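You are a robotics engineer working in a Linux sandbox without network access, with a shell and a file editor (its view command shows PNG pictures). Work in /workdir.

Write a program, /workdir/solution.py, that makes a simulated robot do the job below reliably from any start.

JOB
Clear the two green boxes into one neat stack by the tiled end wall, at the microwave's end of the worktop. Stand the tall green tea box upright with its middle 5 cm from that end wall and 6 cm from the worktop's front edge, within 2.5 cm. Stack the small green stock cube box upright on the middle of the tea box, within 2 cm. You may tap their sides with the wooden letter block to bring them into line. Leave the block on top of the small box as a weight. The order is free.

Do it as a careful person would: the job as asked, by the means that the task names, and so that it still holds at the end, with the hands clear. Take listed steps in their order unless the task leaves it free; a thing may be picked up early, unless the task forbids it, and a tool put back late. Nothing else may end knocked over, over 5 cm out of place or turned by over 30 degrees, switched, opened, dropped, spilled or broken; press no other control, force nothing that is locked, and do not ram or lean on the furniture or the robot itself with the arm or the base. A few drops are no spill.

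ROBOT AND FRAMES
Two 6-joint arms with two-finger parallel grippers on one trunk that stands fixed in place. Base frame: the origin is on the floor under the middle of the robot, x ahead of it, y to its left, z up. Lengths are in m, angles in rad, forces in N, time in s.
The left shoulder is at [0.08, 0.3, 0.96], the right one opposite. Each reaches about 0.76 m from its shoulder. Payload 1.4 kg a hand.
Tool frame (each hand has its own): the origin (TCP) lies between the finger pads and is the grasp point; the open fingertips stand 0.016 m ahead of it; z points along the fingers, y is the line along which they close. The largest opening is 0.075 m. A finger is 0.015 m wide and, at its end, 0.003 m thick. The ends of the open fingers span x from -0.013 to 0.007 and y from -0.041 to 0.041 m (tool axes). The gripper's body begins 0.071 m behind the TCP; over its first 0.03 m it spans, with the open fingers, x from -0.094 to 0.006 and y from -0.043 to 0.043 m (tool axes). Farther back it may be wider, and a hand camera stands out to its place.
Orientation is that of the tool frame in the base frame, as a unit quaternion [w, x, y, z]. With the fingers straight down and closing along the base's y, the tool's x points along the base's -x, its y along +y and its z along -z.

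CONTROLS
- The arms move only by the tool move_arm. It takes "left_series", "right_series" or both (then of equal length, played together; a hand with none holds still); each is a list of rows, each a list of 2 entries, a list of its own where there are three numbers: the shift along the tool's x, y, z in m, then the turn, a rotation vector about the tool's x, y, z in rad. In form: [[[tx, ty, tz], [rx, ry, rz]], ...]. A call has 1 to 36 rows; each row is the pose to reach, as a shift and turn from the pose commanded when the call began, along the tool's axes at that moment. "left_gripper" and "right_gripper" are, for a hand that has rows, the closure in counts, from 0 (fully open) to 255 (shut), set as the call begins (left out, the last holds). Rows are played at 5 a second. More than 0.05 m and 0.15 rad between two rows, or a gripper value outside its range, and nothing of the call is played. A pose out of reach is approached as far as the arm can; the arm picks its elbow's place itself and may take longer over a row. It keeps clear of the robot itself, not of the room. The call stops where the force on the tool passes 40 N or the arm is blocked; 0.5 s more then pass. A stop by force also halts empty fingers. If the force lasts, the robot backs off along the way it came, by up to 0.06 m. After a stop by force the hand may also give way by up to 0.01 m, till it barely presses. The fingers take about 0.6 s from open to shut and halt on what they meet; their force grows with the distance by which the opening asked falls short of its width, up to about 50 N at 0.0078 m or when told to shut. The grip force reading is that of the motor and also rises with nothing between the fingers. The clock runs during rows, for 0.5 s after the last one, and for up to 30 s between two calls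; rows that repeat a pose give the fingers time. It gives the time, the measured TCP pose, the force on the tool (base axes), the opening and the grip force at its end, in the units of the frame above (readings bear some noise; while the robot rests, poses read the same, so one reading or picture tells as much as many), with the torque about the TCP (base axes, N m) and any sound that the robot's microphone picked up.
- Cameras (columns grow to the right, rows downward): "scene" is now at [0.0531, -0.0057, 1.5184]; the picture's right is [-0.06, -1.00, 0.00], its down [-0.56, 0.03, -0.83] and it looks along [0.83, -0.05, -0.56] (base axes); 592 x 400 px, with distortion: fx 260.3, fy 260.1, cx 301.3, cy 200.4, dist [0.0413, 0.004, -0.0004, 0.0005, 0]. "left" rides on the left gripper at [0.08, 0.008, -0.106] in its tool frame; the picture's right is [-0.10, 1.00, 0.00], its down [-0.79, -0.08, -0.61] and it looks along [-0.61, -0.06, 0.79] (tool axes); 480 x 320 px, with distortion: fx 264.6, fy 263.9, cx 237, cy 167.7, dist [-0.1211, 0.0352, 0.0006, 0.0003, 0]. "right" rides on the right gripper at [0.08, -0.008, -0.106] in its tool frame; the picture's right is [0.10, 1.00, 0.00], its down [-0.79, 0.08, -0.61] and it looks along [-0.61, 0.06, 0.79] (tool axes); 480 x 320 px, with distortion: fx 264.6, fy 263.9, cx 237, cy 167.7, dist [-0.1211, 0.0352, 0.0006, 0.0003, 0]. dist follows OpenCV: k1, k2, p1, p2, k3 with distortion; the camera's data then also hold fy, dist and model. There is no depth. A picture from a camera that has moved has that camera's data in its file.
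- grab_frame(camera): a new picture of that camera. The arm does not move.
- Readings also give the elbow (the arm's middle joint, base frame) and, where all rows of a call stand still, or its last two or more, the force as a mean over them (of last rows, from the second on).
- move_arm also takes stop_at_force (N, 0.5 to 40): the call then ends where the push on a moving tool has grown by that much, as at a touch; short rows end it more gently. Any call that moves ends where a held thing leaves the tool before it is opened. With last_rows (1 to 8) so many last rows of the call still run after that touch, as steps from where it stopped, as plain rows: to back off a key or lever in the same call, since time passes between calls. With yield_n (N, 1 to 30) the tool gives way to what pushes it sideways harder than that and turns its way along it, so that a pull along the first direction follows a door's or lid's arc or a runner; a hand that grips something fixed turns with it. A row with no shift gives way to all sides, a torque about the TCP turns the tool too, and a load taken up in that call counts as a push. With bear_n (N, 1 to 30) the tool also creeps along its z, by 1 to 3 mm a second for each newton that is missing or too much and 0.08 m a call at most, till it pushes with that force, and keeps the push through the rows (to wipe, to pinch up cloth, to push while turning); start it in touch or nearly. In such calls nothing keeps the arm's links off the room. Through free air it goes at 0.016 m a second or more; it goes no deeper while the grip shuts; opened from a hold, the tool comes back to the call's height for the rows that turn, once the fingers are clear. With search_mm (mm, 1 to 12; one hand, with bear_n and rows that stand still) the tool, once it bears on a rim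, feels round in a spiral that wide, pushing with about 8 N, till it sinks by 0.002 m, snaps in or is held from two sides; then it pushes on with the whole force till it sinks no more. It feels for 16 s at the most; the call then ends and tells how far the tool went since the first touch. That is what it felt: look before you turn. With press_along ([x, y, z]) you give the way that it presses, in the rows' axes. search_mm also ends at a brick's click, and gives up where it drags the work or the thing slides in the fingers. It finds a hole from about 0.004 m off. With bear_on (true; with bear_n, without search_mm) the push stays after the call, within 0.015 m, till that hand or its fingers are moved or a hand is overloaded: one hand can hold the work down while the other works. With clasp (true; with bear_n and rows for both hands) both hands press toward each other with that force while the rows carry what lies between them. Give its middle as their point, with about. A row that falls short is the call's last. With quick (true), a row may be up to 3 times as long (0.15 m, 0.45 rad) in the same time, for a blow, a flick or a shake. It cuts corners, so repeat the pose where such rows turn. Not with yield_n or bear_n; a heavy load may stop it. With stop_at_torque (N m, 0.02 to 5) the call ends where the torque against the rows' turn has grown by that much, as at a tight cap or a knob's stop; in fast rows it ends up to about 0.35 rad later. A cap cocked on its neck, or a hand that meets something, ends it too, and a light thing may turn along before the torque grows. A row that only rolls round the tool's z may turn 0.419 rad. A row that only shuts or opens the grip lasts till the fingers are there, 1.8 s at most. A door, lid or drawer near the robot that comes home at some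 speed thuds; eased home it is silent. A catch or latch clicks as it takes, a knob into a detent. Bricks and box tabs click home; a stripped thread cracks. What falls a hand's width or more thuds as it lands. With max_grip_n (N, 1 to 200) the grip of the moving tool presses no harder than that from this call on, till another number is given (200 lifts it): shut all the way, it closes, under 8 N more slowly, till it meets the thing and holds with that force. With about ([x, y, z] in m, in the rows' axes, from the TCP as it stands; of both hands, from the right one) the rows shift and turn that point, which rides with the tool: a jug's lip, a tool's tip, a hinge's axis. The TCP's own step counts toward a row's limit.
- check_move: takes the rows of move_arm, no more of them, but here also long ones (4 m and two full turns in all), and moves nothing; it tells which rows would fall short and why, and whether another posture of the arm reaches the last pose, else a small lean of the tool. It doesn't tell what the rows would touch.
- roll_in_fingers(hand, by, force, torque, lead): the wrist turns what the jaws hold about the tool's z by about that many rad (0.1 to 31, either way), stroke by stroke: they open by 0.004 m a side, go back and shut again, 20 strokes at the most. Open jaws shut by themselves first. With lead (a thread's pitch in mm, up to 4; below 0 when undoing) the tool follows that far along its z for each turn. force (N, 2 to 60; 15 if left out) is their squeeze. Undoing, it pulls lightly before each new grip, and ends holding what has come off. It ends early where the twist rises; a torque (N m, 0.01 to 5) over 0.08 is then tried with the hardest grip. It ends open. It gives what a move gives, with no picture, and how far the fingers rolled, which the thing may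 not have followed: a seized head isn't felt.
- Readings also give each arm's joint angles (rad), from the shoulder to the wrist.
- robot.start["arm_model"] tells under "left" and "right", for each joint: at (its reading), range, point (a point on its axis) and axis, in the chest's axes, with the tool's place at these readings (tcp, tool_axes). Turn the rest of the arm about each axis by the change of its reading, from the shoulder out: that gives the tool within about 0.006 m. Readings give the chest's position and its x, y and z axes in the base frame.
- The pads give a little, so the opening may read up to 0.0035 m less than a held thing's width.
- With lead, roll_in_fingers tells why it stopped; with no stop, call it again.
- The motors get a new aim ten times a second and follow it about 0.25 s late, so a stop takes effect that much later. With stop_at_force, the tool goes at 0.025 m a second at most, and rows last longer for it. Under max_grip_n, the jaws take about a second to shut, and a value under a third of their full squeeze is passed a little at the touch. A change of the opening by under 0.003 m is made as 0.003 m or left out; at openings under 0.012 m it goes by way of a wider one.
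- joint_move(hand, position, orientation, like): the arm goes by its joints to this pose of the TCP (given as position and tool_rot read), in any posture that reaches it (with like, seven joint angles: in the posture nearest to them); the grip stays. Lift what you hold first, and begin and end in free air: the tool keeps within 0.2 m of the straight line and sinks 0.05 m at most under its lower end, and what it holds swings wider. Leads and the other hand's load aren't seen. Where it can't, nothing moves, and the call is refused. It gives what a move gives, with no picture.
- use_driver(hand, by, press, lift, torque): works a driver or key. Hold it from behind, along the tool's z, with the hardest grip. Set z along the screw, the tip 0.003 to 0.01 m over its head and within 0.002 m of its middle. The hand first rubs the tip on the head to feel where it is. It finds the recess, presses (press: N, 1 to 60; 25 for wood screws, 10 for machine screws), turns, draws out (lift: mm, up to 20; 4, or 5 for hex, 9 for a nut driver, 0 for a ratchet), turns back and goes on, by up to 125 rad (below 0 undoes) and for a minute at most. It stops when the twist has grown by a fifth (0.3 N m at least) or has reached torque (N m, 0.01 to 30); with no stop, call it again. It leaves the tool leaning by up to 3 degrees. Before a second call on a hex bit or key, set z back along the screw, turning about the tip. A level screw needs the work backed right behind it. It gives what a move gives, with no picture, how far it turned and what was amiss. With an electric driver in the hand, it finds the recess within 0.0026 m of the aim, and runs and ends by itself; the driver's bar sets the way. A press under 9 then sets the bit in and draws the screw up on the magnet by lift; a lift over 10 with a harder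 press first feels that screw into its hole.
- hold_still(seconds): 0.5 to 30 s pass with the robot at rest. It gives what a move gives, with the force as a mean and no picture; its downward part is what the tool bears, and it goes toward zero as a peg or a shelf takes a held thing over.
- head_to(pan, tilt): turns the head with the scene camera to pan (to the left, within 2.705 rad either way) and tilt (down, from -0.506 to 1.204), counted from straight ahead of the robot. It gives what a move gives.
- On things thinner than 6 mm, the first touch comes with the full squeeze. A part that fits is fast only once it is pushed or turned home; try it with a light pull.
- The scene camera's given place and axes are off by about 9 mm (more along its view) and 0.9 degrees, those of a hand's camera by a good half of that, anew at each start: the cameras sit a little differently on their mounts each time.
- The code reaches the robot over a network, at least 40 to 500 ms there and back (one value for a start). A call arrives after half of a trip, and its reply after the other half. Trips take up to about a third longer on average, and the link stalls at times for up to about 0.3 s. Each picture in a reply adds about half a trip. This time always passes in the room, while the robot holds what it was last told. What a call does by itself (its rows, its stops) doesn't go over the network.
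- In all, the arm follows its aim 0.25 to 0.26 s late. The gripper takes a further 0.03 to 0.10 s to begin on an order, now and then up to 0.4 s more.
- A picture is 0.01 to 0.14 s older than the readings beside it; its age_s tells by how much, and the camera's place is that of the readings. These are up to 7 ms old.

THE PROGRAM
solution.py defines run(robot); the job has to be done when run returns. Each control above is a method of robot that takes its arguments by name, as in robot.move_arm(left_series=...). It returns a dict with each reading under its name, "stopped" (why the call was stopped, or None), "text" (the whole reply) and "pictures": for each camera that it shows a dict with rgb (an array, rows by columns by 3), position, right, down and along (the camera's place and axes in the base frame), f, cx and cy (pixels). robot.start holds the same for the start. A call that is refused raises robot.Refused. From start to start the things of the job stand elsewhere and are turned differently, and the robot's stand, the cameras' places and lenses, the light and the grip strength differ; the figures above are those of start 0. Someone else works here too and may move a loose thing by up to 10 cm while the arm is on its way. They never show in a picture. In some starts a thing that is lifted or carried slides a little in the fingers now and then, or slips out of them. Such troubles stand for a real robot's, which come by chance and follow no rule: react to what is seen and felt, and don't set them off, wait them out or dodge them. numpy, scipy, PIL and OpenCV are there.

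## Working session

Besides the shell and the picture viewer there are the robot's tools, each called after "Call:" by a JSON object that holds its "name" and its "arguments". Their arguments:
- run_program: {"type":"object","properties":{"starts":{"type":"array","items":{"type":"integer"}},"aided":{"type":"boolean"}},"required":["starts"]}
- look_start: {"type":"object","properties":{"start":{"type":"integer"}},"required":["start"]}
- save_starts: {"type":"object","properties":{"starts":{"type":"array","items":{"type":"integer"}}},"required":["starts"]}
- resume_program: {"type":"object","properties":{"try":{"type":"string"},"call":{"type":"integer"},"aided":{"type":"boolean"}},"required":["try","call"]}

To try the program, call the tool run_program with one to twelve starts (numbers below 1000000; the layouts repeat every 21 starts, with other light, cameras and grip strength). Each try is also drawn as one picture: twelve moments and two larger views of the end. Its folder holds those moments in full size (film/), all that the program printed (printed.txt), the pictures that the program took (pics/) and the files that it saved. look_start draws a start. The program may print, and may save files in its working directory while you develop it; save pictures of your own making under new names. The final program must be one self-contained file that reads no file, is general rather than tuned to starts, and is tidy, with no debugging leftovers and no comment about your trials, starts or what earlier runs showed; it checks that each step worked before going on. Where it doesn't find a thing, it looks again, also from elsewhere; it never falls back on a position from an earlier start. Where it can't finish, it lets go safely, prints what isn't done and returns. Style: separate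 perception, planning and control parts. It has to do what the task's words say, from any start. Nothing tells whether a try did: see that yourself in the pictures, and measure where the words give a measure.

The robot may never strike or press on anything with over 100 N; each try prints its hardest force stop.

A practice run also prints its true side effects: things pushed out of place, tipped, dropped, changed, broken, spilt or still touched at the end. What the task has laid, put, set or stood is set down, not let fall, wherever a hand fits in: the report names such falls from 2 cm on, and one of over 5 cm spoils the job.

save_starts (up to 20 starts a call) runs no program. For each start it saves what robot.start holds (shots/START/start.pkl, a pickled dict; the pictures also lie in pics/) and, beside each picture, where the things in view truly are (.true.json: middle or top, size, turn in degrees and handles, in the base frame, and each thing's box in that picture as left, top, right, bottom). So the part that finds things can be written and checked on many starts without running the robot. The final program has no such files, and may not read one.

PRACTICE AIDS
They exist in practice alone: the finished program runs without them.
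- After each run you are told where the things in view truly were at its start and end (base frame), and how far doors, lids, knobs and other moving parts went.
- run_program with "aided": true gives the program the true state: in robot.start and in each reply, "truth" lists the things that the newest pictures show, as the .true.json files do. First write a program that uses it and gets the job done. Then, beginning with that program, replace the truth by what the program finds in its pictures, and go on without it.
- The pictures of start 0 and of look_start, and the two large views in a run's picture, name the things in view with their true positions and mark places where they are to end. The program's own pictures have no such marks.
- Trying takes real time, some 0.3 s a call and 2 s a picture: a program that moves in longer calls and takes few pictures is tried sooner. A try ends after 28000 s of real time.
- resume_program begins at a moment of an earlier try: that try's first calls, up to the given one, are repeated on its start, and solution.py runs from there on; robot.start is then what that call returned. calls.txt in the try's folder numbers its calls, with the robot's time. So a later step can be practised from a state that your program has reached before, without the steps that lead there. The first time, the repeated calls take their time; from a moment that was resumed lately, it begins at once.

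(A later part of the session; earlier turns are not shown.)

```bash
cd /workdir && ls && wc -l src/* && cat src/d_plan.py
```

```text
build.sh
dev
pics
runs
shots
solution.py
src
start0
tab.py
  175 src/a_geometry.py
  404 src/b_vision.py
  336 src/c_world.py
  431 src/d_plan.py
  340 src/e_control.py
   76 src/z_record.py
 1762 total
# =====================================================================================
# Planning: what to do next, and along which poses
# =====================================================================================

GOAL = np.array([0.06, 0.05])       # the tea box's middle, from the front edge and from the end wall
AIM = np.array([0.063, 0.058])      # a little farther out, to leave room for the fingers
STACK_AZIMUTH = -15 * DEG
TOLERANCES = {"tea": 0.02, "stock": 0.015, "block": 0.012}
STANDS_ON = {"stock": "tea", "block": "stock"}
LANE, BACK_ROW = 0.055, 0.16        # distances from the front edge: to carry along, and to put aside
CARRY_HEIGHT, CROSSING_HEIGHT = 0.016, 0.03     # under a thing: over the worktop, and over the stack
GRIP_DEPTHS = {"tea": 0.03, "stock": 0.024, "block": 0.015}
FULL_OPENING = 0.075
PUSHING_TIP, PUSH_SLANT = np.array([0, 0, 0.012]), 15 * DEG
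REST = {hand: frame(hand_axes(-side * 12 * DEG, 45 * DEG), (0.31, side * 0.33, 0.96))
        for hand, side in (("left", 1), ("right", -1))}

# Boxes in the corner's frame: low corner, high corner, distance to keep.
FURNITURE = (
    ((0, -0.1, -0.9), (0.7, 1.5, 0), 0.008),               # worktop and cupboards
    ((-0.06, 0.7, -0.9), (0.7, 1.5, -0.04), 0.01),         # washing machine
    ((0, -0.4, -0.9), (0.7, 0, 1.0), 0.005),               # end wall
    ((-0.5, -0.4, -0.9), (0.1, -0.12, 1.0), 0.01),         # back door and its handle
    ((0.205, 0, 0), (0.7, 0.44, 0.5), 0.005),              # microwave
    ((0.168, 0.128, 0.04), (0.22, 0.16, 0.23), 0.005),     # its handle
    ((0.28, 0, 0), (0.7, 1.5, 0.5), 0.01),                 # what stands along the back
)

Spot = namedtuple("Spot", "position support azimuth is_final", defaults=[False])
Transfer = namedtuple("Transfer", "name hand grip width opening release route merit is_final")
Push = namedtuple("Push", "name hand path outcome merit")


def between(first, second, share):
    rotation = first[:3, :3] @ turn(share * turn_vector(first[:3, :3].T @ second[:3, :3]))
    return frame(rotation, first[:3, 3] + share * (second[:3, 3] - first[:3, 3]))


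def steps_along(poses, shift, angle):
    """The poses after the first, with as many in between as keeps every step this small."""
    steps = []
    for first, second in zip(poses, poses[1:]):
        count = max(distance_between(first, second) / shift, angle_between(first, second) / angle)
        count = max(1, math.ceil(count))
        steps += [between(first, second, step / count) for step in range(1, count + 1)]
    return steps


def balls_along(start, end, count, radius):
    return np.column_stack([np.linspace(start, end, count), np.full(count, radius)])


@functools.lru_cache(maxsize=None)
def hand_balls(opening):
    """The hand as balls (x, y, z, radius) in the tool's frame; the fingers come first."""
    finger = [np.linspace(tip, root, 8) for tip, root in (
        ((0.007, 0, 0.016), (0.007, 0.003, -0.058)), ((0.007, 0.003, 0.016), (0.007, 0.026, -0.058)),
        ((-0.001, 0.003, 0.016), (-0.04, 0.026, -0.06)), ((-0.008, 0, 0.016), (-0.088, 0.003, -0.062)),
        ((-0.008, 0.003, 0.016), (-0.088, 0.026, -0.062)))]
    fingers = np.vstack([on_finger(np.vstack(finger), side, opening) for side in (-1, 1)])
    body = [balls_along((x, -0.035, -0.075), (x, 0.035, -0.075), 5, 0.017) for x in (-0.008, -0.032, -0.056, -0.08)]
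    wrist = balls_along((-0.044, 0, -0.105), (-0.044, 0, -0.18), 4, 0.042)
    stick = balls_along((0, 0, -0.117), (0.075, 0, -0.118), 5, 0.009)
    camera = balls_along((0.088, -0.012, -0.117), (0.088, 0.012, -0.117), 3, 0.015)
    return np.vstack([np.column_stack([fingers, np.zeros(len(fingers))]), *body, wrist, stick, camera])


@functools.lru_cache(maxsize=None)
def surface_points(name):
    size = SIZES[name]
    grid = np.array(list(itertools.product(*(np.linspace(-0.5, 0.5, math.ceil(s / 0.02) + 1) for s in size))))
    return grid[np.abs(grid).max(axis=1) > 0.49] * size


class Room:
    """Furniture and things as they stand, to test poses against."""

    SPARE_REACH = 0.012

    def __init__(self, corner, things, snug=None):
        self.corner, self.things = corner, things
        boxes = [(frame(None, corner + (np.add(low, high)) / 2), np.subtract(high, low), margin)
                 for low, high, margin in FURNITURE]
        boxes += [(pose, SIZES[name], 0.0 if name == snug else 0.008) for name, pose in things.items()]
        self.frames = np.array([inverse(pose) for pose, _, _ in boxes])
        self.halves = np.array([size / 2 for _, size, _ in boxes])[:, None]
        self.margins = np.array([margin for _, _, margin in boxes])

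    def without(self, *names):
        return Room(self.corner, {name: pose for name, pose in self.things.items() if name not in names})

    def with_thing(self, name, pose):
        """The room with a thing at this pose, and the fingers allowed to come close to it."""
        return Room(self.corner, {**self.things, name: pose}, name)

    def from_corner(self, name):
        return (self.things[name][:3, 3] - self.corner)[:2]

    def spot(self, ahead, along, azimuth):
        return Spot(self.corner[:2] + (ahead, along), TOP, azimuth)

    def gaps(self, points, radii=0.0):
        """For each box, the least distance of these balls from it."""
        beyond = np.abs(points @ self.frames[:, :3, :3].transpose(0, 2, 1) + self.frames[:, None, :3, 3]) - self.halves
        distances = np.linalg.norm(np.maximum(beyond, 0), axis=2) + np.minimum(beyond.max(axis=2), 0)
        return (distances - radii).min(axis=1)

    def slack(self, hand, tool, opening):
        """Room to spare for an arm at this pose; below zero it is out of reach or too near something."""
        reach = solve_arm(hand, tool).slack - self.SPARE_REACH
        if reach < -0.01:
            return reach
        balls = hand_balls(round(opening, 3))
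        return min(reach, (self.gaps(apply(tool, balls[:, :3]), balls[:, 3]) - self.margins).min())

    def path_slack(self, hand, tools, opening):
        least = self.slack(hand, tools[-1], opening)
        for tool in [tools[0]] + steps_along(tools, 0.015, 8 * DEG):
            if least < -0.01:
                break
            least = min(least, self.slack(hand, tool, opening))
        return least

    def load_slack(self, name, route):
        """Room to spare for a moved thing, from all but the worktop. It may stay as near as it begins."""
        gaps = [self.gaps(apply(pose, surface_points(name))) for pose in [route[0]] + steps_along(route, 0.015, 8 * DEG)]
        return (np.array(gaps) - np.minimum(self.margins, gaps[0] - 0.002))[:, 1:].min()

    def support_below(self, name, pose):
        """The height of what a thing would stand on if it were lowered, or None if it would meet an edge."""
        for other in CARRIERS[name][::-1]:
            if other in self.things and np.linalg.norm((self.things[other] - pose)[:2, 3]) < TOLERANCES[name]:
                return self.top_of(other)
        return TOP if self.gaps(apply(resting(name, pose, TOP), surface_points(name)))[1:].min() > 0 else None

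    def top_of(self, name):
        return self.things[name][2, 3] + half_height(name, self.things[name])


def azimuth_of(tool):
    """Which way a level pair of fingers faces."""
    return math.atan2(-tool[0, 1], tool[1, 1])


def pitch_of(tool):
    return math.atan2(tool[:3, 2] @ heading(azimuth_of(tool)), -tool[2, 2])


def box_azimuth(pose):
    return wrapped(math.atan2(pose[1, 0], pose[0, 0]), np.pi)


def grips(name, pose, pitches):
    """Tool poses for taking a standing thing, each with the width between the fingers."""
    size, up = SIZES[name], upward_axis(pose)
    for across, along in itertools.permutations(axis for axis in range(3) if axis != up):
        if size[across] > 0.066:
            continue
        for way in (-1, 1):
            azimuth = math.atan2(way * pose[1, along], way * pose[0, along])
            if abs(azimuth) < 100 * DEG:
                point = (pose[:3, 3] - heading(azimuth) * 0.3 * (size[along] - 0.04)
                         + Z * (size[up] / 2 - min(GRIP_DEPTHS[name], 0.4 * size[up])))
                for pitch in pitches:
                    yield frame(hand_axes(azimuth, pitch), point), size[across]


def way_in(name, pose, tool):
    """From where to look at a thing, where the fingertips are just short of it, and the tool pose itself."""
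    azimuth = azimuth_of(tool)
    forward = heading(azimuth)
    near_side = (apply(pose, corners(SIZES[name])) @ forward).min()
    entry = shifted(tool, forward * (near_side - tool[:3, 3] @ forward - 0.028) + 0.014 * Z)
    view = frame(hand_axes(azimuth, min(pitch_of(tool), 55 * DEG)), entry[:3, 3] - 0.055 * forward + 0.025 * Z)
    return [view, entry, tool]


def way_out(name, pose, tool):
    return way_in(name, pose, tool)[::-1]


def routes(room, name, start, end):
    """Ways to carry a thing, the best first: low over the worktop, rising only where it has to."""
    first, last = shifted(start, CARRY_HEIGHT * Z), shifted(end, CARRY_HEIGHT * Z)

    def at(like, x, y, z):
        return frame(like[:3, :3], (x, y, z))

    lane, (x0, y0, z0), (x1, y1, z1) = room.corner[0] + LANE, first[:3, 3], last[:3, 3]
    low, high = min(z0, z1), max(z0, z1)
    if high - low < 0.03:
        yield [first, last, end]
        yield [first, at(last, lane, y0, z0), at(last, lane, y1, z1), last, end]
        yield [first, at(between(first, last, 0.5), lane, y0, z0), last, end]
        yield [first, at(last, x0, y1, z1), last, end]
    elif z1 > z0:
        above = shifted(end, CROSSING_HEIGHT * Z)
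        for ahead in (0.05, 0.035, 0.02, 0.0):
            rise = [at(last, x1 + ahead, y1 + 0.125, height) for height in (z0, above[2, 3])] + [above, end]
            yield [first] + rise
            yield [first, at(last, lane, y0, z0)] + rise
    else:
        above = shifted(start, CROSSING_HEIGHT * Z)
        yield [above, at(first, x0, y0 + 0.125, above[2, 3]), at(first, x0, y0 + 0.125, z1), last, end]
    if name != "tea":
        over = max(high - CARRY_HEIGHT, TOP + 0.06 + half_height(name, start)) + CROSSING_HEIGHT
        yield [first, at(first, x0, y0, over), at(last, x1, y1, over), last, end]


def plan_transfer(room, name, spots, leeway=0.0):
    """The best way to move a thing to the first of these spots that allows any, or None."""
    start, others = room.things[name], room.without(name)
    around = others.with_thing(name, start)
    pitches = np.arange(50, 90, 5) * DEG if name == "tea" else np.arange(44, 72, 2) * DEG
    liked = 70 * DEG if name == "tea" else 50 * DEG
    takes = []
    for hand, (tool, width) in itertools.product(HANDS, grips(name, start, pitches)):
        for opening in sorted({FULL_OPENING, min(width + 0.02, FULL_OPENING)}, reverse=True):
            slack = around.path_slack(hand, way_in(name, start, tool), opening)
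            if slack >= -leeway:
                takes.append((hand, tool, width, opening, slack))
                break
    for spot in spots:
        plans = [finish_transfer(others, name, start, spot, take, leeway) for take in takes]
        plans = [plan._replace(merit=min(plan.merit, 0.004) - 0.004 * abs(pitch_of(start @ plan.grip) - liked)
                               - 0.001 * abs(azimuth_of(start @ plan.grip)) + 0.002 * (plan.hand == "right"))
                 for plan in plans if plan]
        if plans:
            return max(plans, key=lambda plan: plan.merit)
    return None


def finish_transfer(others, name, start, spot, take, leeway):
    hand, tool, width, opening, slack = take
    grip = inverse(start) @ tool
    end = turned(start, Z * (spot.azimuth - azimuth_of(tool)))
    end[:3, 3] = (*spot.position, spot.support + half_height(name, end))
    after = others.with_thing(name, end)
    exits = [(after.path_slack(hand, way_out(name, end, end @ grip), release), release)
             for release in (min(width + spare, FULL_OPENING) for spare in (0.024, 0.014))]
    exit_slack, release = max(exits, key=lambda entry: min(entry[0], 0.004))
    if exit_slack < -leeway:
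        return None
    for route in routes(others, name, start, end):
        load_slack = others.load_slack(name, route[:-1])
        if load_slack >= -leeway:
            carry_slack = others.path_slack(hand, [pose @ grip for pose in route], width)
            if carry_slack >= -leeway:
                return Transfer(name, hand, grip, width, opening, release, route,
                                min(slack, exit_slack, carry_slack), spot.is_final)
    return None


def plan_relay(room, name, spot, leeway):
    """A move to the spot, or else to a stop from where one more grip gets the thing there."""
    direct = plan_transfer(room, name, [spot], leeway)
    if direct:
        return direct
    middle = -room.corner[1]
    here = middle if name == "tea" else min(room.from_corner(name)[1], middle)
    for along in sorted(np.arange(0.19, 0.66, 0.04), key=lambda along: abs(along - here)):
        first = plan_transfer(room, name, [room.spot(LANE + 0.015, along, 0.0)], leeway)
        if first and plan_transfer(room.without(name).with_thing(name, first.route[-1]), name, [spot], leeway):
            return first
    return None


def plan_aside(room, name, leeway):
    """A move of a small thing to the back of the worktop, out of the tea box's way."""
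    liked = {"stock": 0.25, "block": 0.37}[name]
    alongs = [along for along in sorted(np.arange(0.22, 0.6, 0.03), key=lambda along: abs(along - liked))
              if all(np.linalg.norm(room.from_corner(other) - (BACK_ROW, along)) > (0.15 if other == "tea" else 0.1)
                     for other in room.things if other != name)]
    return plan_transfer(room, name, [room.spot(ahead, along, 0.0)
                                      for along in alongs for ahead in (BACK_ROW, BACK_ROW - 0.01)], leeway)


def pushed_poses(name, pose, point, force, angle):
    """How a box slides and turns by angle while a fingertip pushes it at a point (both in its own frame)."""
    radius = np.linalg.norm(np.delete(SIZES[name], upward_axis(pose))) / 2
    spin = (pose[:3, :3] @ np.cross(point, force))[2] / radius ** 2
    poses = [pose]
    for _ in range(round(angle / (5 * DEG))):
        halfway = turned(poses[-1], Z * math.copysign(2.5 * DEG, spin))
        poses.append(shifted(turned(halfway, Z * math.copysign(2.5 * DEG, spin)),
                             halfway[:3, :3] @ force * 5 * DEG / abs(spin)))
    return poses


def plan_push(room, name, leeway):
    """A push low down near a corner that turns a box until a hand can take it, without driving it backward."""
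    start, size, others = room.things[name], SIZES[name], room.without(name)
    up, axes, options = upward_axis(start), np.eye(3), []
    low = start[:3, :3].T @ Z * (min(0.028, size[up] / 2) - size[up] / 2)
    for face, along in itertools.permutations(axis for axis in range(3) if axis != up):
        for side, end, angle in itertools.product((-1, 1), (-1, 1), np.arange(20, 75, 10) * DEG):
            inward, outward = -side * axes[face], end * axes[along]
            point = -inward * size[face] / 2 + outward * (size[along] / 2 - 0.013) + low
            poses = pushed_poses(name, start, point, inward * math.cos(PUSH_SLANT) + outward * math.sin(PUSH_SLANT), angle)
            ahead = poses[-1][0, 3] - room.corner[0]
            if ahead > 0.055 and others.load_slack(name, poses) >= -leeway:
                ease = min(take_ease(others, name, pose) for pose in (poses[-3], poses[-1]))
                backward = max(0.0, ahead - max(room.from_corner(name)[0], 0.1))
                if ease > 0:
                    options.append((min(ease, 0.03) - 0.02 * angle - 0.6 * backward, poses, point, inward))
    for _, poses, point, inward in sorted(options, key=lambda option: -option[0]):
        after = others.with_thing(name, poses[-2])
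        plan = best_pusher(others, name, poses, point, inward, leeway)
        if plan and plan_relay(after, name, final_spot(after, name), leeway):
            return plan
    return None


def take_ease(others, name, pose):
    """How much reach is to spare for the best grip on a thing, if it has one that is free."""
    around = others.with_thing(name, pose)
    return max((solve_arm(hand, tool).slack - Room.SPARE_REACH
                for hand, (tool, _) in itertools.product(HANDS, grips(name, pose, np.arange(45, 80, 5) * DEG))
                if around.slack(hand, tool, FULL_OPENING) > 0), default=-1.0)


def best_pusher(others, name, poses, point, inward, leeway):
    """The hand and its attitude that can follow a point of the box through these poses with the most room."""
    tips = [apply(pose, point - 0.004 * inward) for pose in poses]
    inward, last_inward = poses[0][:3, :3] @ inward, poses[-1][:3, :3] @ inward
    facing, best = math.atan2(inward[1], inward[0]), None
    rooms = [others.with_thing(name, pose) for pose in (poses[0], poses[-1])]
    beyond_tips = hand_balls(0.0)[hand_balls(0.0)[:, 2] < -0.01]
    for hand, swing, pitch, roll in itertools.product(HANDS, ladder(60, 20), (45, 55, 65, 75), ladder(90, 45)):
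        axes = hand_axes(facing + swing * DEG, pitch * DEG, roll * DEG)
        tools = [frame(axes, tip - axes @ PUSHING_TIP) for tip in tips]
        slack = min(solve_arm(hand, tool).slack - Room.SPARE_REACH for tool in (tools[0], tools[-1]))
        for room, tool in zip(rooms, (tools[0], tools[-1])):
            if slack >= -leeway:
                slack = min(slack, room.gaps(apply(tool, beyond_tips[:, :3]), beyond_tips[:, 3]).min() - 0.008)
        merit = min(slack, 0.008) - 0.002 * abs(roll * DEG)
        if slack < -leeway or (best and merit <= best.merit):
            continue
        ready = shifted(tools[0], -0.02 * inward)
        view = shifted(ready, -0.02 * inward - 0.07 * heading(facing + swing * DEG) + 0.04 * Z)
        away = shifted(tools[-1], -0.025 * last_inward - 0.02 * heading(facing + swing * DEG) + 0.01 * Z)
        path = [view, ready, *tools, away, shifted(away, -0.05 * heading(facing + swing * DEG) + 0.03 * Z)]
        if min(others.path_slack(hand, path, 0.0), rooms[0].path_slack(hand, path[:2], 0.0),
               rooms[1].path_slack(hand, path[-2:], 0.0)) >= -leeway:
            best = Push(name, hand, [inverse(poses[0]) @ tool for tool in path], poses[-1], merit)
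    return best


def plan_transit(room, hand, start, end, opening):
    """Poses that take an empty hand from start to end, around whatever is in the way."""
    def drawn_back(tool, lift):
        return shifted(tool, X * min(0.0, room.corner[0] - 0.09 - tool[0, 3]) + Z * lift)

    paths = [[start, end]]
    for lift in (0.0, 0.05, 0.12):
        paths.append([start, drawn_back(start, lift), drawn_back(end, lift), end])
        paths.append([start, shifted(start, Z * (lift + 0.04)), shifted(end, Z * (lift + 0.04)), end])
    ends = min(room.slack(hand, start, opening), room.slack(hand, end, opening), 0.02)
    return max(paths, key=lambda path: min(room.path_slack(hand, path, opening), ends - 0.002))[1:]


def lookouts(room):
    """Tool poses from which the hands' cameras see along the worktop and behind what stands on it."""
    for hand, along, azimuth in (("right", 0.2, 0), ("right", 0.4, -35), ("right", 0.3, 35),
                                 ("left", 0.7, -35), ("left", 0.8, 10)):
        yield hand, frame(hand_axes(azimuth * DEG, 30 * DEG), room.corner + (-0.07, along, 0.1))


def stands_on(room, name, other):
    if name not in room.things or other not in room.things:
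        return False
    upper, lower = room.things[name], room.things[other]
    gap = upper[:3, 3] - lower[:3, 3] - Z * (half_height(name, upper) + half_height(other, lower))
    return abs(gap[2]) < 0.01 and np.linalg.norm(gap[:2]) < 0.05


def is_upright(room, name):
    return name == "block" or room.things[name][2, 2] > 0.9


def is_in_place(room, name):
    if name not in room.things or not is_upright(room, name):
        return False
    if name == "tea":
        return np.linalg.norm(room.from_corner(name) - GOAL) < TOLERANCES[name]
    below = STANDS_ON[name]
    return (stands_on(room, name, below)
            and np.linalg.norm(room.from_corner(name) - room.from_corner(below)) < TOLERANCES[name])


def unfinished(room):
    """The things that are not where they belong, from the bottom of the stack up."""
    return list(itertools.dropwhile(lambda name: is_in_place(room, name), SIZES))


def final_spot(room, name):
    if name == "tea":
        return Spot(room.corner[:2] + AIM, TOP, STACK_AZIMUTH, True)
    below = room.things[STANDS_ON[name]]
    azimuth = np.clip(box_azimuth(below), STACK_AZIMUTH - 20 * DEG, STACK_AZIMUTH + 10 * DEG)
    return Spot(below[:2, 3], room.top_of(STANDS_ON[name]), azimuth, True)


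def blocks_lane(room, name):
    """Whether a small thing stands where the tea box has to pass."""
    points = apply(room.things[name], corners(SIZES[name])) - room.corner
    return points[:, 1].min() < room.from_corner("tea")[1] + 0.05 and (
        points[:, 0].min() < LANE + 0.053 or points[:, 1].min() < 0.1 and points[:, 0].min() < 0.125)


def next_step(room, name):
    """The next move toward getting this thing into place, or None if there is none."""
    small = [other for other in ("block", "stock") if other != name and other in room.things
             and other in unfinished(room)]
    on_top = [other for other in small if any(stands_on(room, other, below) for below in (name, *small))]
    in_lane = [other for other in small[::-1] if name == "tea" and blocks_lane(room, other)]
    for leeway in (0.0, 0.004, 0.008):
        for other in on_top[:1] or in_lane:
            plan = plan_aside(room, other, leeway)
            if plan:
                return plan
        if on_top or not is_upright(room, name):
            continue
        plan = plan_relay(room, name, final_spot(room, name), leeway)
        if not plan and not in_lane:
            plan = plan_push(room, name, leeway)
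        if plan:
            return plan
    return None
```

```bash
cd /workdir && cat src/e_control.py
```

```text
# =====================================================================================
# Control: moving the arms, and carrying the plans out
# =====================================================================================

FREE, CARRYING, CAREFUL = 0.035, 0.02, 0.008    # paces, in metres a row
JOINT_LAGS = np.array([[0.22, 0.5, 0.42, 0.4, 0.33, 0.32], [-0.22, -0.85, -0.62, -0.5, -0.33, -0.32]]) * DEG
GRIP_FORCES = {"tea": 10, "stock": 10, "block": 15}
HEAD_POSES = ((-0.35, 0.8), (0.15, 0.8), (-0.7, 0.65))
WORDS = {"tea": "the tea box", "stock": "the stock cube box", "block": "the letter block"}
MOST_ROUNDS = 30


class Setback(Exception):
    """A step did not go as planned."""


def misfit(first, second):
    """How far apart two poses are, with a degree counted as a millimetre."""
    return max(distance_between(first, second), angle_between(first, second) * 0.001 / DEG)


class Arms:
    """Moves the tools to true poses, and keeps the world told of where they are."""

    def __init__(self, robot):
        self.robot = robot
        self.world = World(*self.read(robot.start))
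        self.aims = dict(self.world.readings)

    @staticmethod
    def read(reply):
        return ({hand: frame(from_quaternion(reply[hand + "_tool_rot"]), reply[hand + "_position"]) for hand in HANDS},
                {hand: reply[hand + "_opening"] for hand in HANDS})

    def play(self, hand, aims, **options):
        moves = [inverse(self.aims[hand]) @ aim for aim in aims]
        rows = [[move[:3, 3].tolist(), turn_vector(move).tolist()] for move in moves]
        try:
            reply = self.robot.move_arm(**{hand + "_series": rows}, **options)
        except self.robot.Refused as refusal:
            raise Setback(f"a move was refused: {refusal}") from refusal
        self.world.note_arms(*self.read(reply))
        self.aims[hand] = self.world.readings[hand] if reply["stopped"] else aims[-1]
        if reply["stopped"]:
            raise Setback(reply["stopped"])

    def strain(self, hand):
        """How far the aim lies beyond the tool. It grows with the push against whatever holds the tool back."""
        return self.aims[hand][:3, 3] - self.world.readings[hand][:3, 3]

    def follow(self, hand, tools, pace):
        """Passes through these poses, aiming each joint ahead by as much as its friction will hold it back."""
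        now = self.world.readings[hand]
        gap = inverse(now) @ self.aims[hand]
        lead = np.linalg.lstsq(joint_levers(hand, now).T, np.append(gap[:3, 3], turn_vector(gap)), rcond=1e-3)[0]
        angles, aims = solve_arm(hand, now).angles, []
        for reading in steps_along([now] + [self.world.reading_for(hand, tool) for tool in tools], pace, 3 * pace):
            change = solve_arm(hand, reading).angles - angles
            lacking = np.where(change > 0, *JOINT_LAGS) - lead
            lead = lead + lacking * np.minimum(1, np.abs(change) / np.where(lacking * change > 0, 0.8 * DEG, 5 * DEG))
            angles = angles + change
            aims.append(within_reach(hand, reading @ twist(lead @ joint_levers(hand, reading))))
        aims = steps_along([self.aims[hand], *aims, aims[-1]], 0.048, 0.14)
        for first in range(0, len(aims), 36):
            self.play(hand, aims[first:first + 36])

    def glide(self, hand, tools):
        """A long move through free air. If it ends far off, the robot has changed the aim, which is reckoned anew."""
        self.follow(hand, tools, FREE)
        if misfit(self.world.tool(hand), tools[-1]) > 0.009:
            self.aims[hand] = self.world.readings[hand]

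    def reach(self, hand, tool, pace, tolerance):
        """Goes to a pose and corrects what is left over, unless something holds the hand back."""
        for attempt in range(5):
            error = misfit(self.world.tool(hand), tool)
            if error < tolerance:
                return
            if attempt and (error > 0.022 or np.linalg.norm(self.strain(hand)) > 0.032):
                raise Setback(f"the {hand} hand is held back")
            self.follow(hand, [tool], pace)

    def set_opening(self, hand, opening, **options):
        counts = round(255 * (1 - opening / FULL_OPENING))
        self.play(hand, [self.aims[hand]] * 5, **{hand + "_gripper": counts}, **options)


class Worker:
    """Looks, plans and acts in rounds until the stack stands."""

    def __init__(self, robot):
        self.robot, self.arms = robot, Arms(robot)
        self.world = self.arms.world
        self.head_pose = None
        for hand in HANDS:
            self.world.view(hand, robot.start["pictures"][hand])

    def room(self):
        return Room(self.world.corner(), self.world.loose_things())

    # ---- looking

    def view(self, camera):
        return self.world.view(camera, self.robot.grab_frame(camera=camera)["pictures"][camera])

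    def sees(self, hand, name):
        return any(name in self.view(hand).learn([name]) for _ in range(2))

    def turn_head(self, pose):
        if pose != self.head_pose:
            self.robot.head_to(pan=pose[0], tilt=pose[1])
            self.world.note_head_turn()
            self.head_pose = pose

    def search(self, camera):
        """Checks all things against one picture, and seeks those that are not where they were."""
        view = self.view(camera)
        if not self.world.corner_found and camera == "scene":
            view.find_corner()
        if not self.world.corner_found:
            return False
        seen = view.learn(list(self.world.turns) if camera == "scene" else [])
        missing = [name for name in SIZES if name not in seen
                   and (not self.world.knows(name) or view.would_show(name, 0.6))]
        for name in missing:
            self.world.forget(name)
        for name in missing:
            view.find(name)
        return all(map(self.world.knows, SIZES))

    def survey(self):
        """Finds everything with the head's camera or, failing that, with those of the hands."""
        for hand in sorted(set(HANDS) - self.world.calibrated):
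            self.view(hand)
        for pose in HEAD_POSES:
            self.turn_head(pose)
            if self.search("scene"):
                return
        if self.world.corner_found:
            for hand, tool in lookouts(self.room()):
                self.travel(hand, tool)
                if self.search(hand):
                    break
            self.rest()

    # ---- empty hands

    def travel(self, hand, tool):
        path = [tool]
        if self.world.corner_found:
            path = plan_transit(self.room(), hand, self.world.tool(hand), tool, self.world.openings[hand])
        self.arms.glide(hand, path)

    def rest(self):
        for hand in HANDS:
            if misfit(self.world.tool(hand), REST[hand]) > 0.03:
                self.travel(hand, REST[hand])
            if self.world.openings[hand] < 0.02:
                self.arms.set_opening(hand, FULL_OPENING)

    def withdraw(self, hand):
        """Lifts a hand off whatever may be at its fingers, and backs it away."""
        tool = self.world.tool(hand)
        if self.world.corner_found and tool[0, 3] > self.world.corner()[0] - 0.04:
            back = -heading(math.atan2(tool[1, 2], tool[0, 2]))
            raised = shifted(tool, Z * max(0.02, TOP + 0.085 - tool[2, 3]))
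            self.arms.follow(hand, [raised, shifted(raised, 0.01 * Z + 0.07 * back)], CAREFUL)

    def approach(self, plan, stations_at):
        """Goes to a thing by two stations, watching it and following small changes in where it seems to be."""
        name, hand, planned = plan.name, plan.hand, self.world.pose(plan.name)

        def goal_after_a_look():
            if not self.sees(hand, name):
                raise Setback(f"{WORDS[name]} is not where it was")
            if misfit(self.world.pose(name), planned) > 0.016:
                raise Setback(f"{WORDS[name]} has moved")
            return stations_at(self.world.pose(name))[1]

        self.travel(hand, stations_at(planned)[0])
        self.arms.reach(hand, stations_at(planned)[0], CARRYING, 0.012)
        for share in (0.5, 1.0):
            goal = goal_after_a_look()
            self.arms.follow(hand, [between(self.world.tool(hand), goal, share)], CARRYING)
        goal = goal_after_a_look()
        for _ in range(3):
            if misfit(self.world.tool(hand), goal) > 0.003:
                self.arms.reach(hand, goal, CARRYING, 0.0025)
                goal = goal_after_a_look()
        if misfit(self.world.tool(hand), goal) > 0.008:
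            raise Setback(f"the hand does not get to {WORDS[name]}")

    def push(self, plan):
        self.arms.set_opening(plan.hand, 0.0)
        self.approach(plan, lambda pose: [pose @ tool for tool in plan.path[:2]])
        path = [self.world.pose(plan.name) @ tool for tool in plan.path[2:]]
        self.world.put_resting(plan.name, plan.outcome, 0.012, 12 * DEG)
        self.arms.follow(plan.hand, path[:-2], CAREFUL / 2)
        self.arms.follow(plan.hand, path[-2:], CARRYING)

    # ---- taking, carrying and setting down

    def transfer(self, plan):
        self.take(plan)
        passed = plan.route[0]
        try:
            for station in plan.route[:-1]:
                self.carry_to(plan, station)
                passed = station
                self.check_load(plan)
                self.carry_to(plan, station)
            self.line_up(plan)
        except Setback:
            self.abandon(plan, passed)
            raise
        self.set_down(plan)

    def take(self, plan):
        name, hand = plan.name, plan.hand
        self.arms.set_opening(hand, plan.opening)
        self.approach(plan, lambda pose: way_in(name, pose, pose @ plan.grip))
        grip = self.world.pose(name) @ plan.grip
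        self.arms.follow(hand, [between(self.world.tool(hand), grip, 0.45)], CAREFUL)
        self.view(hand).learn([name])
        self.arms.reach(hand, self.world.pose(name) @ plan.grip, CAREFUL, 0.003)
        self.view(hand).learn([name])
        if misfit(self.world.tool(hand), self.world.pose(name) @ plan.grip) > 0.01:
            raise Setback(f"{WORDS[name]} is not between the fingers")
        self.arms.set_opening(hand, 0.0, max_grip_n=GRIP_FORCES[name])
        if not self.holds(plan):
            self.arms.set_opening(hand, plan.opening)
            raise Setback(f"the fingers did not shut squarely on {WORDS[name]}")
        self.world.put_held(name, hand)

    def holds(self, plan):
        return -0.006 < self.world.openings[plan.hand] - plan.width < 0.004

    def tool_for(self, plan, pose):
        """The tool pose that gives the held thing this pose."""
        return pose @ inverse(self.world.own_pose(plan.name))

    def carry_to(self, plan, station):
        self.arms.reach(plan.hand, self.tool_for(plan, station), CARRYING, 0.006)

    def check_load(self, plan):
        if not self.holds(plan):
            raise Setback(f"{WORDS[plan.name]} has slipped out")
        if not self.sees(plan.hand, plan.name) or misfit(inverse(self.world.own_pose(plan.name)), plan.grip) > 0.014:
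            raise Setback(f"{WORDS[plan.name]} has slid in the fingers")

    def line_up(self, plan):
        """Centres the held thing over its place in the stack, by what both cameras show of it."""
        if plan.is_final:
            self.turn_head(HEAD_POSES[0])
            for _ in range(3):
                self.view("scene").learn([plan.name, *CARRIERS[plan.name]])
                hover = shifted(plan.route[-2], np.append(final_spot(self.room(), plan.name).position
                                                          - plan.route[-2][:2, 3], 0))
                if distance_between(hover, plan.route[-2]) > 0.025:
                    raise Setback("the stack has moved")
                if misfit(self.world.pose(plan.name), hover) < 0.003:
                    break
                self.arms.reach(plan.hand, self.tool_for(plan, hover), CAREFUL, 0.002)
                self.check_load(plan)

    def support_below(self, name):
        return self.room().support_below(name, self.world.pose(name))

    def set_down(self, plan):
        """Lowers the held thing straight down until it stands, lets go and backs away."""
        name, hand = plan.name, plan.hand
        support = self.support_below(name) or plan.route[-1][2, 3] - half_height(name, plan.route[-1])
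        end = resting(name, self.world.pose(name), support)
        try:
            for _ in range(4):
                before = self.world.pose(name)[2, 3]
                self.arms.follow(hand, [self.tool_for(plan, shifted(end, -0.004 * Z))], CAREFUL)
                after = self.world.pose(name)[2, 3]
                halted = before - after < 0.001 and after < end[2, 3] + 0.006
                if halted or after < end[2, 3] - 0.002 or self.arms.strain(hand)[2] < -0.02:
                    break
        finally:
            self.let_go(plan, support)
        self.arms.follow(hand, way_out(name, self.world.pose(name), self.world.tool(hand))[1:2], CAREFUL)
        self.arms.follow(hand, way_out(name, end, end @ plan.grip)[2:], CARRYING)
        self.view(hand).learn([name])

    def let_go(self, plan, support):
        pose = resting(plan.name, self.world.pose(plan.name), support)
        self.world.put_resting(plan.name, pose, 0.004, 3 * DEG)
        if self.world.openings[plan.hand] > 0.015:
            self.arms.set_opening(plan.hand, max(plan.release, min(self.world.openings[plan.hand] + 0.01, FULL_OPENING)))

    def abandon(self, plan, passed):
        """Ends a carry early. What is still held is set down, if need be back at the last station passed."""
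        with contextlib.suppress(Setback):
            self.arms.set_opening(plan.hand, 0.0)
        if self.world.openings[plan.hand] < plan.width / 2:
            self.let_go(plan, TOP)
            return
        if self.support_below(plan.name) is None:
            with contextlib.suppress(Setback):
                self.arms.follow(plan.hand, [self.tool_for(plan, passed)], CAREFUL)
        self.set_down(plan)

    # ---- the whole job

    def work(self):
        """Returns the things that are not in place in the end."""
        idle = 0
        for _ in range(MOST_ROUNDS):
            plan = None
            try:
                self.rest()
                self.survey()
                left = unfinished(self.room())
                if not left or idle == 2:
                    return left
                plan = next_step(self.room(), left[0]) if self.world.knows(left[0]) else None
                idle = 0 if plan else idle + 1
                if plan:
                    (self.push if isinstance(plan, Push) else self.transfer)(plan)
            except Setback as setback:
                print(f"Setback: {setback}")
                if plan:
                    self.world.doubt_arm(plan.hand)
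                    with contextlib.suppress(Setback):
                        self.withdraw(plan.hand)
        with contextlib.suppress(Setback):
            self.rest()
            self.survey()
        return unfinished(self.room())


def run(robot):
    left = Worker(robot).work()
    if left:
        print("Not done: " + ", ".join(WORDS[name] for name in left) + " not in place.")
    else:
        print("Done: the stack stands, with the block on top.")
```

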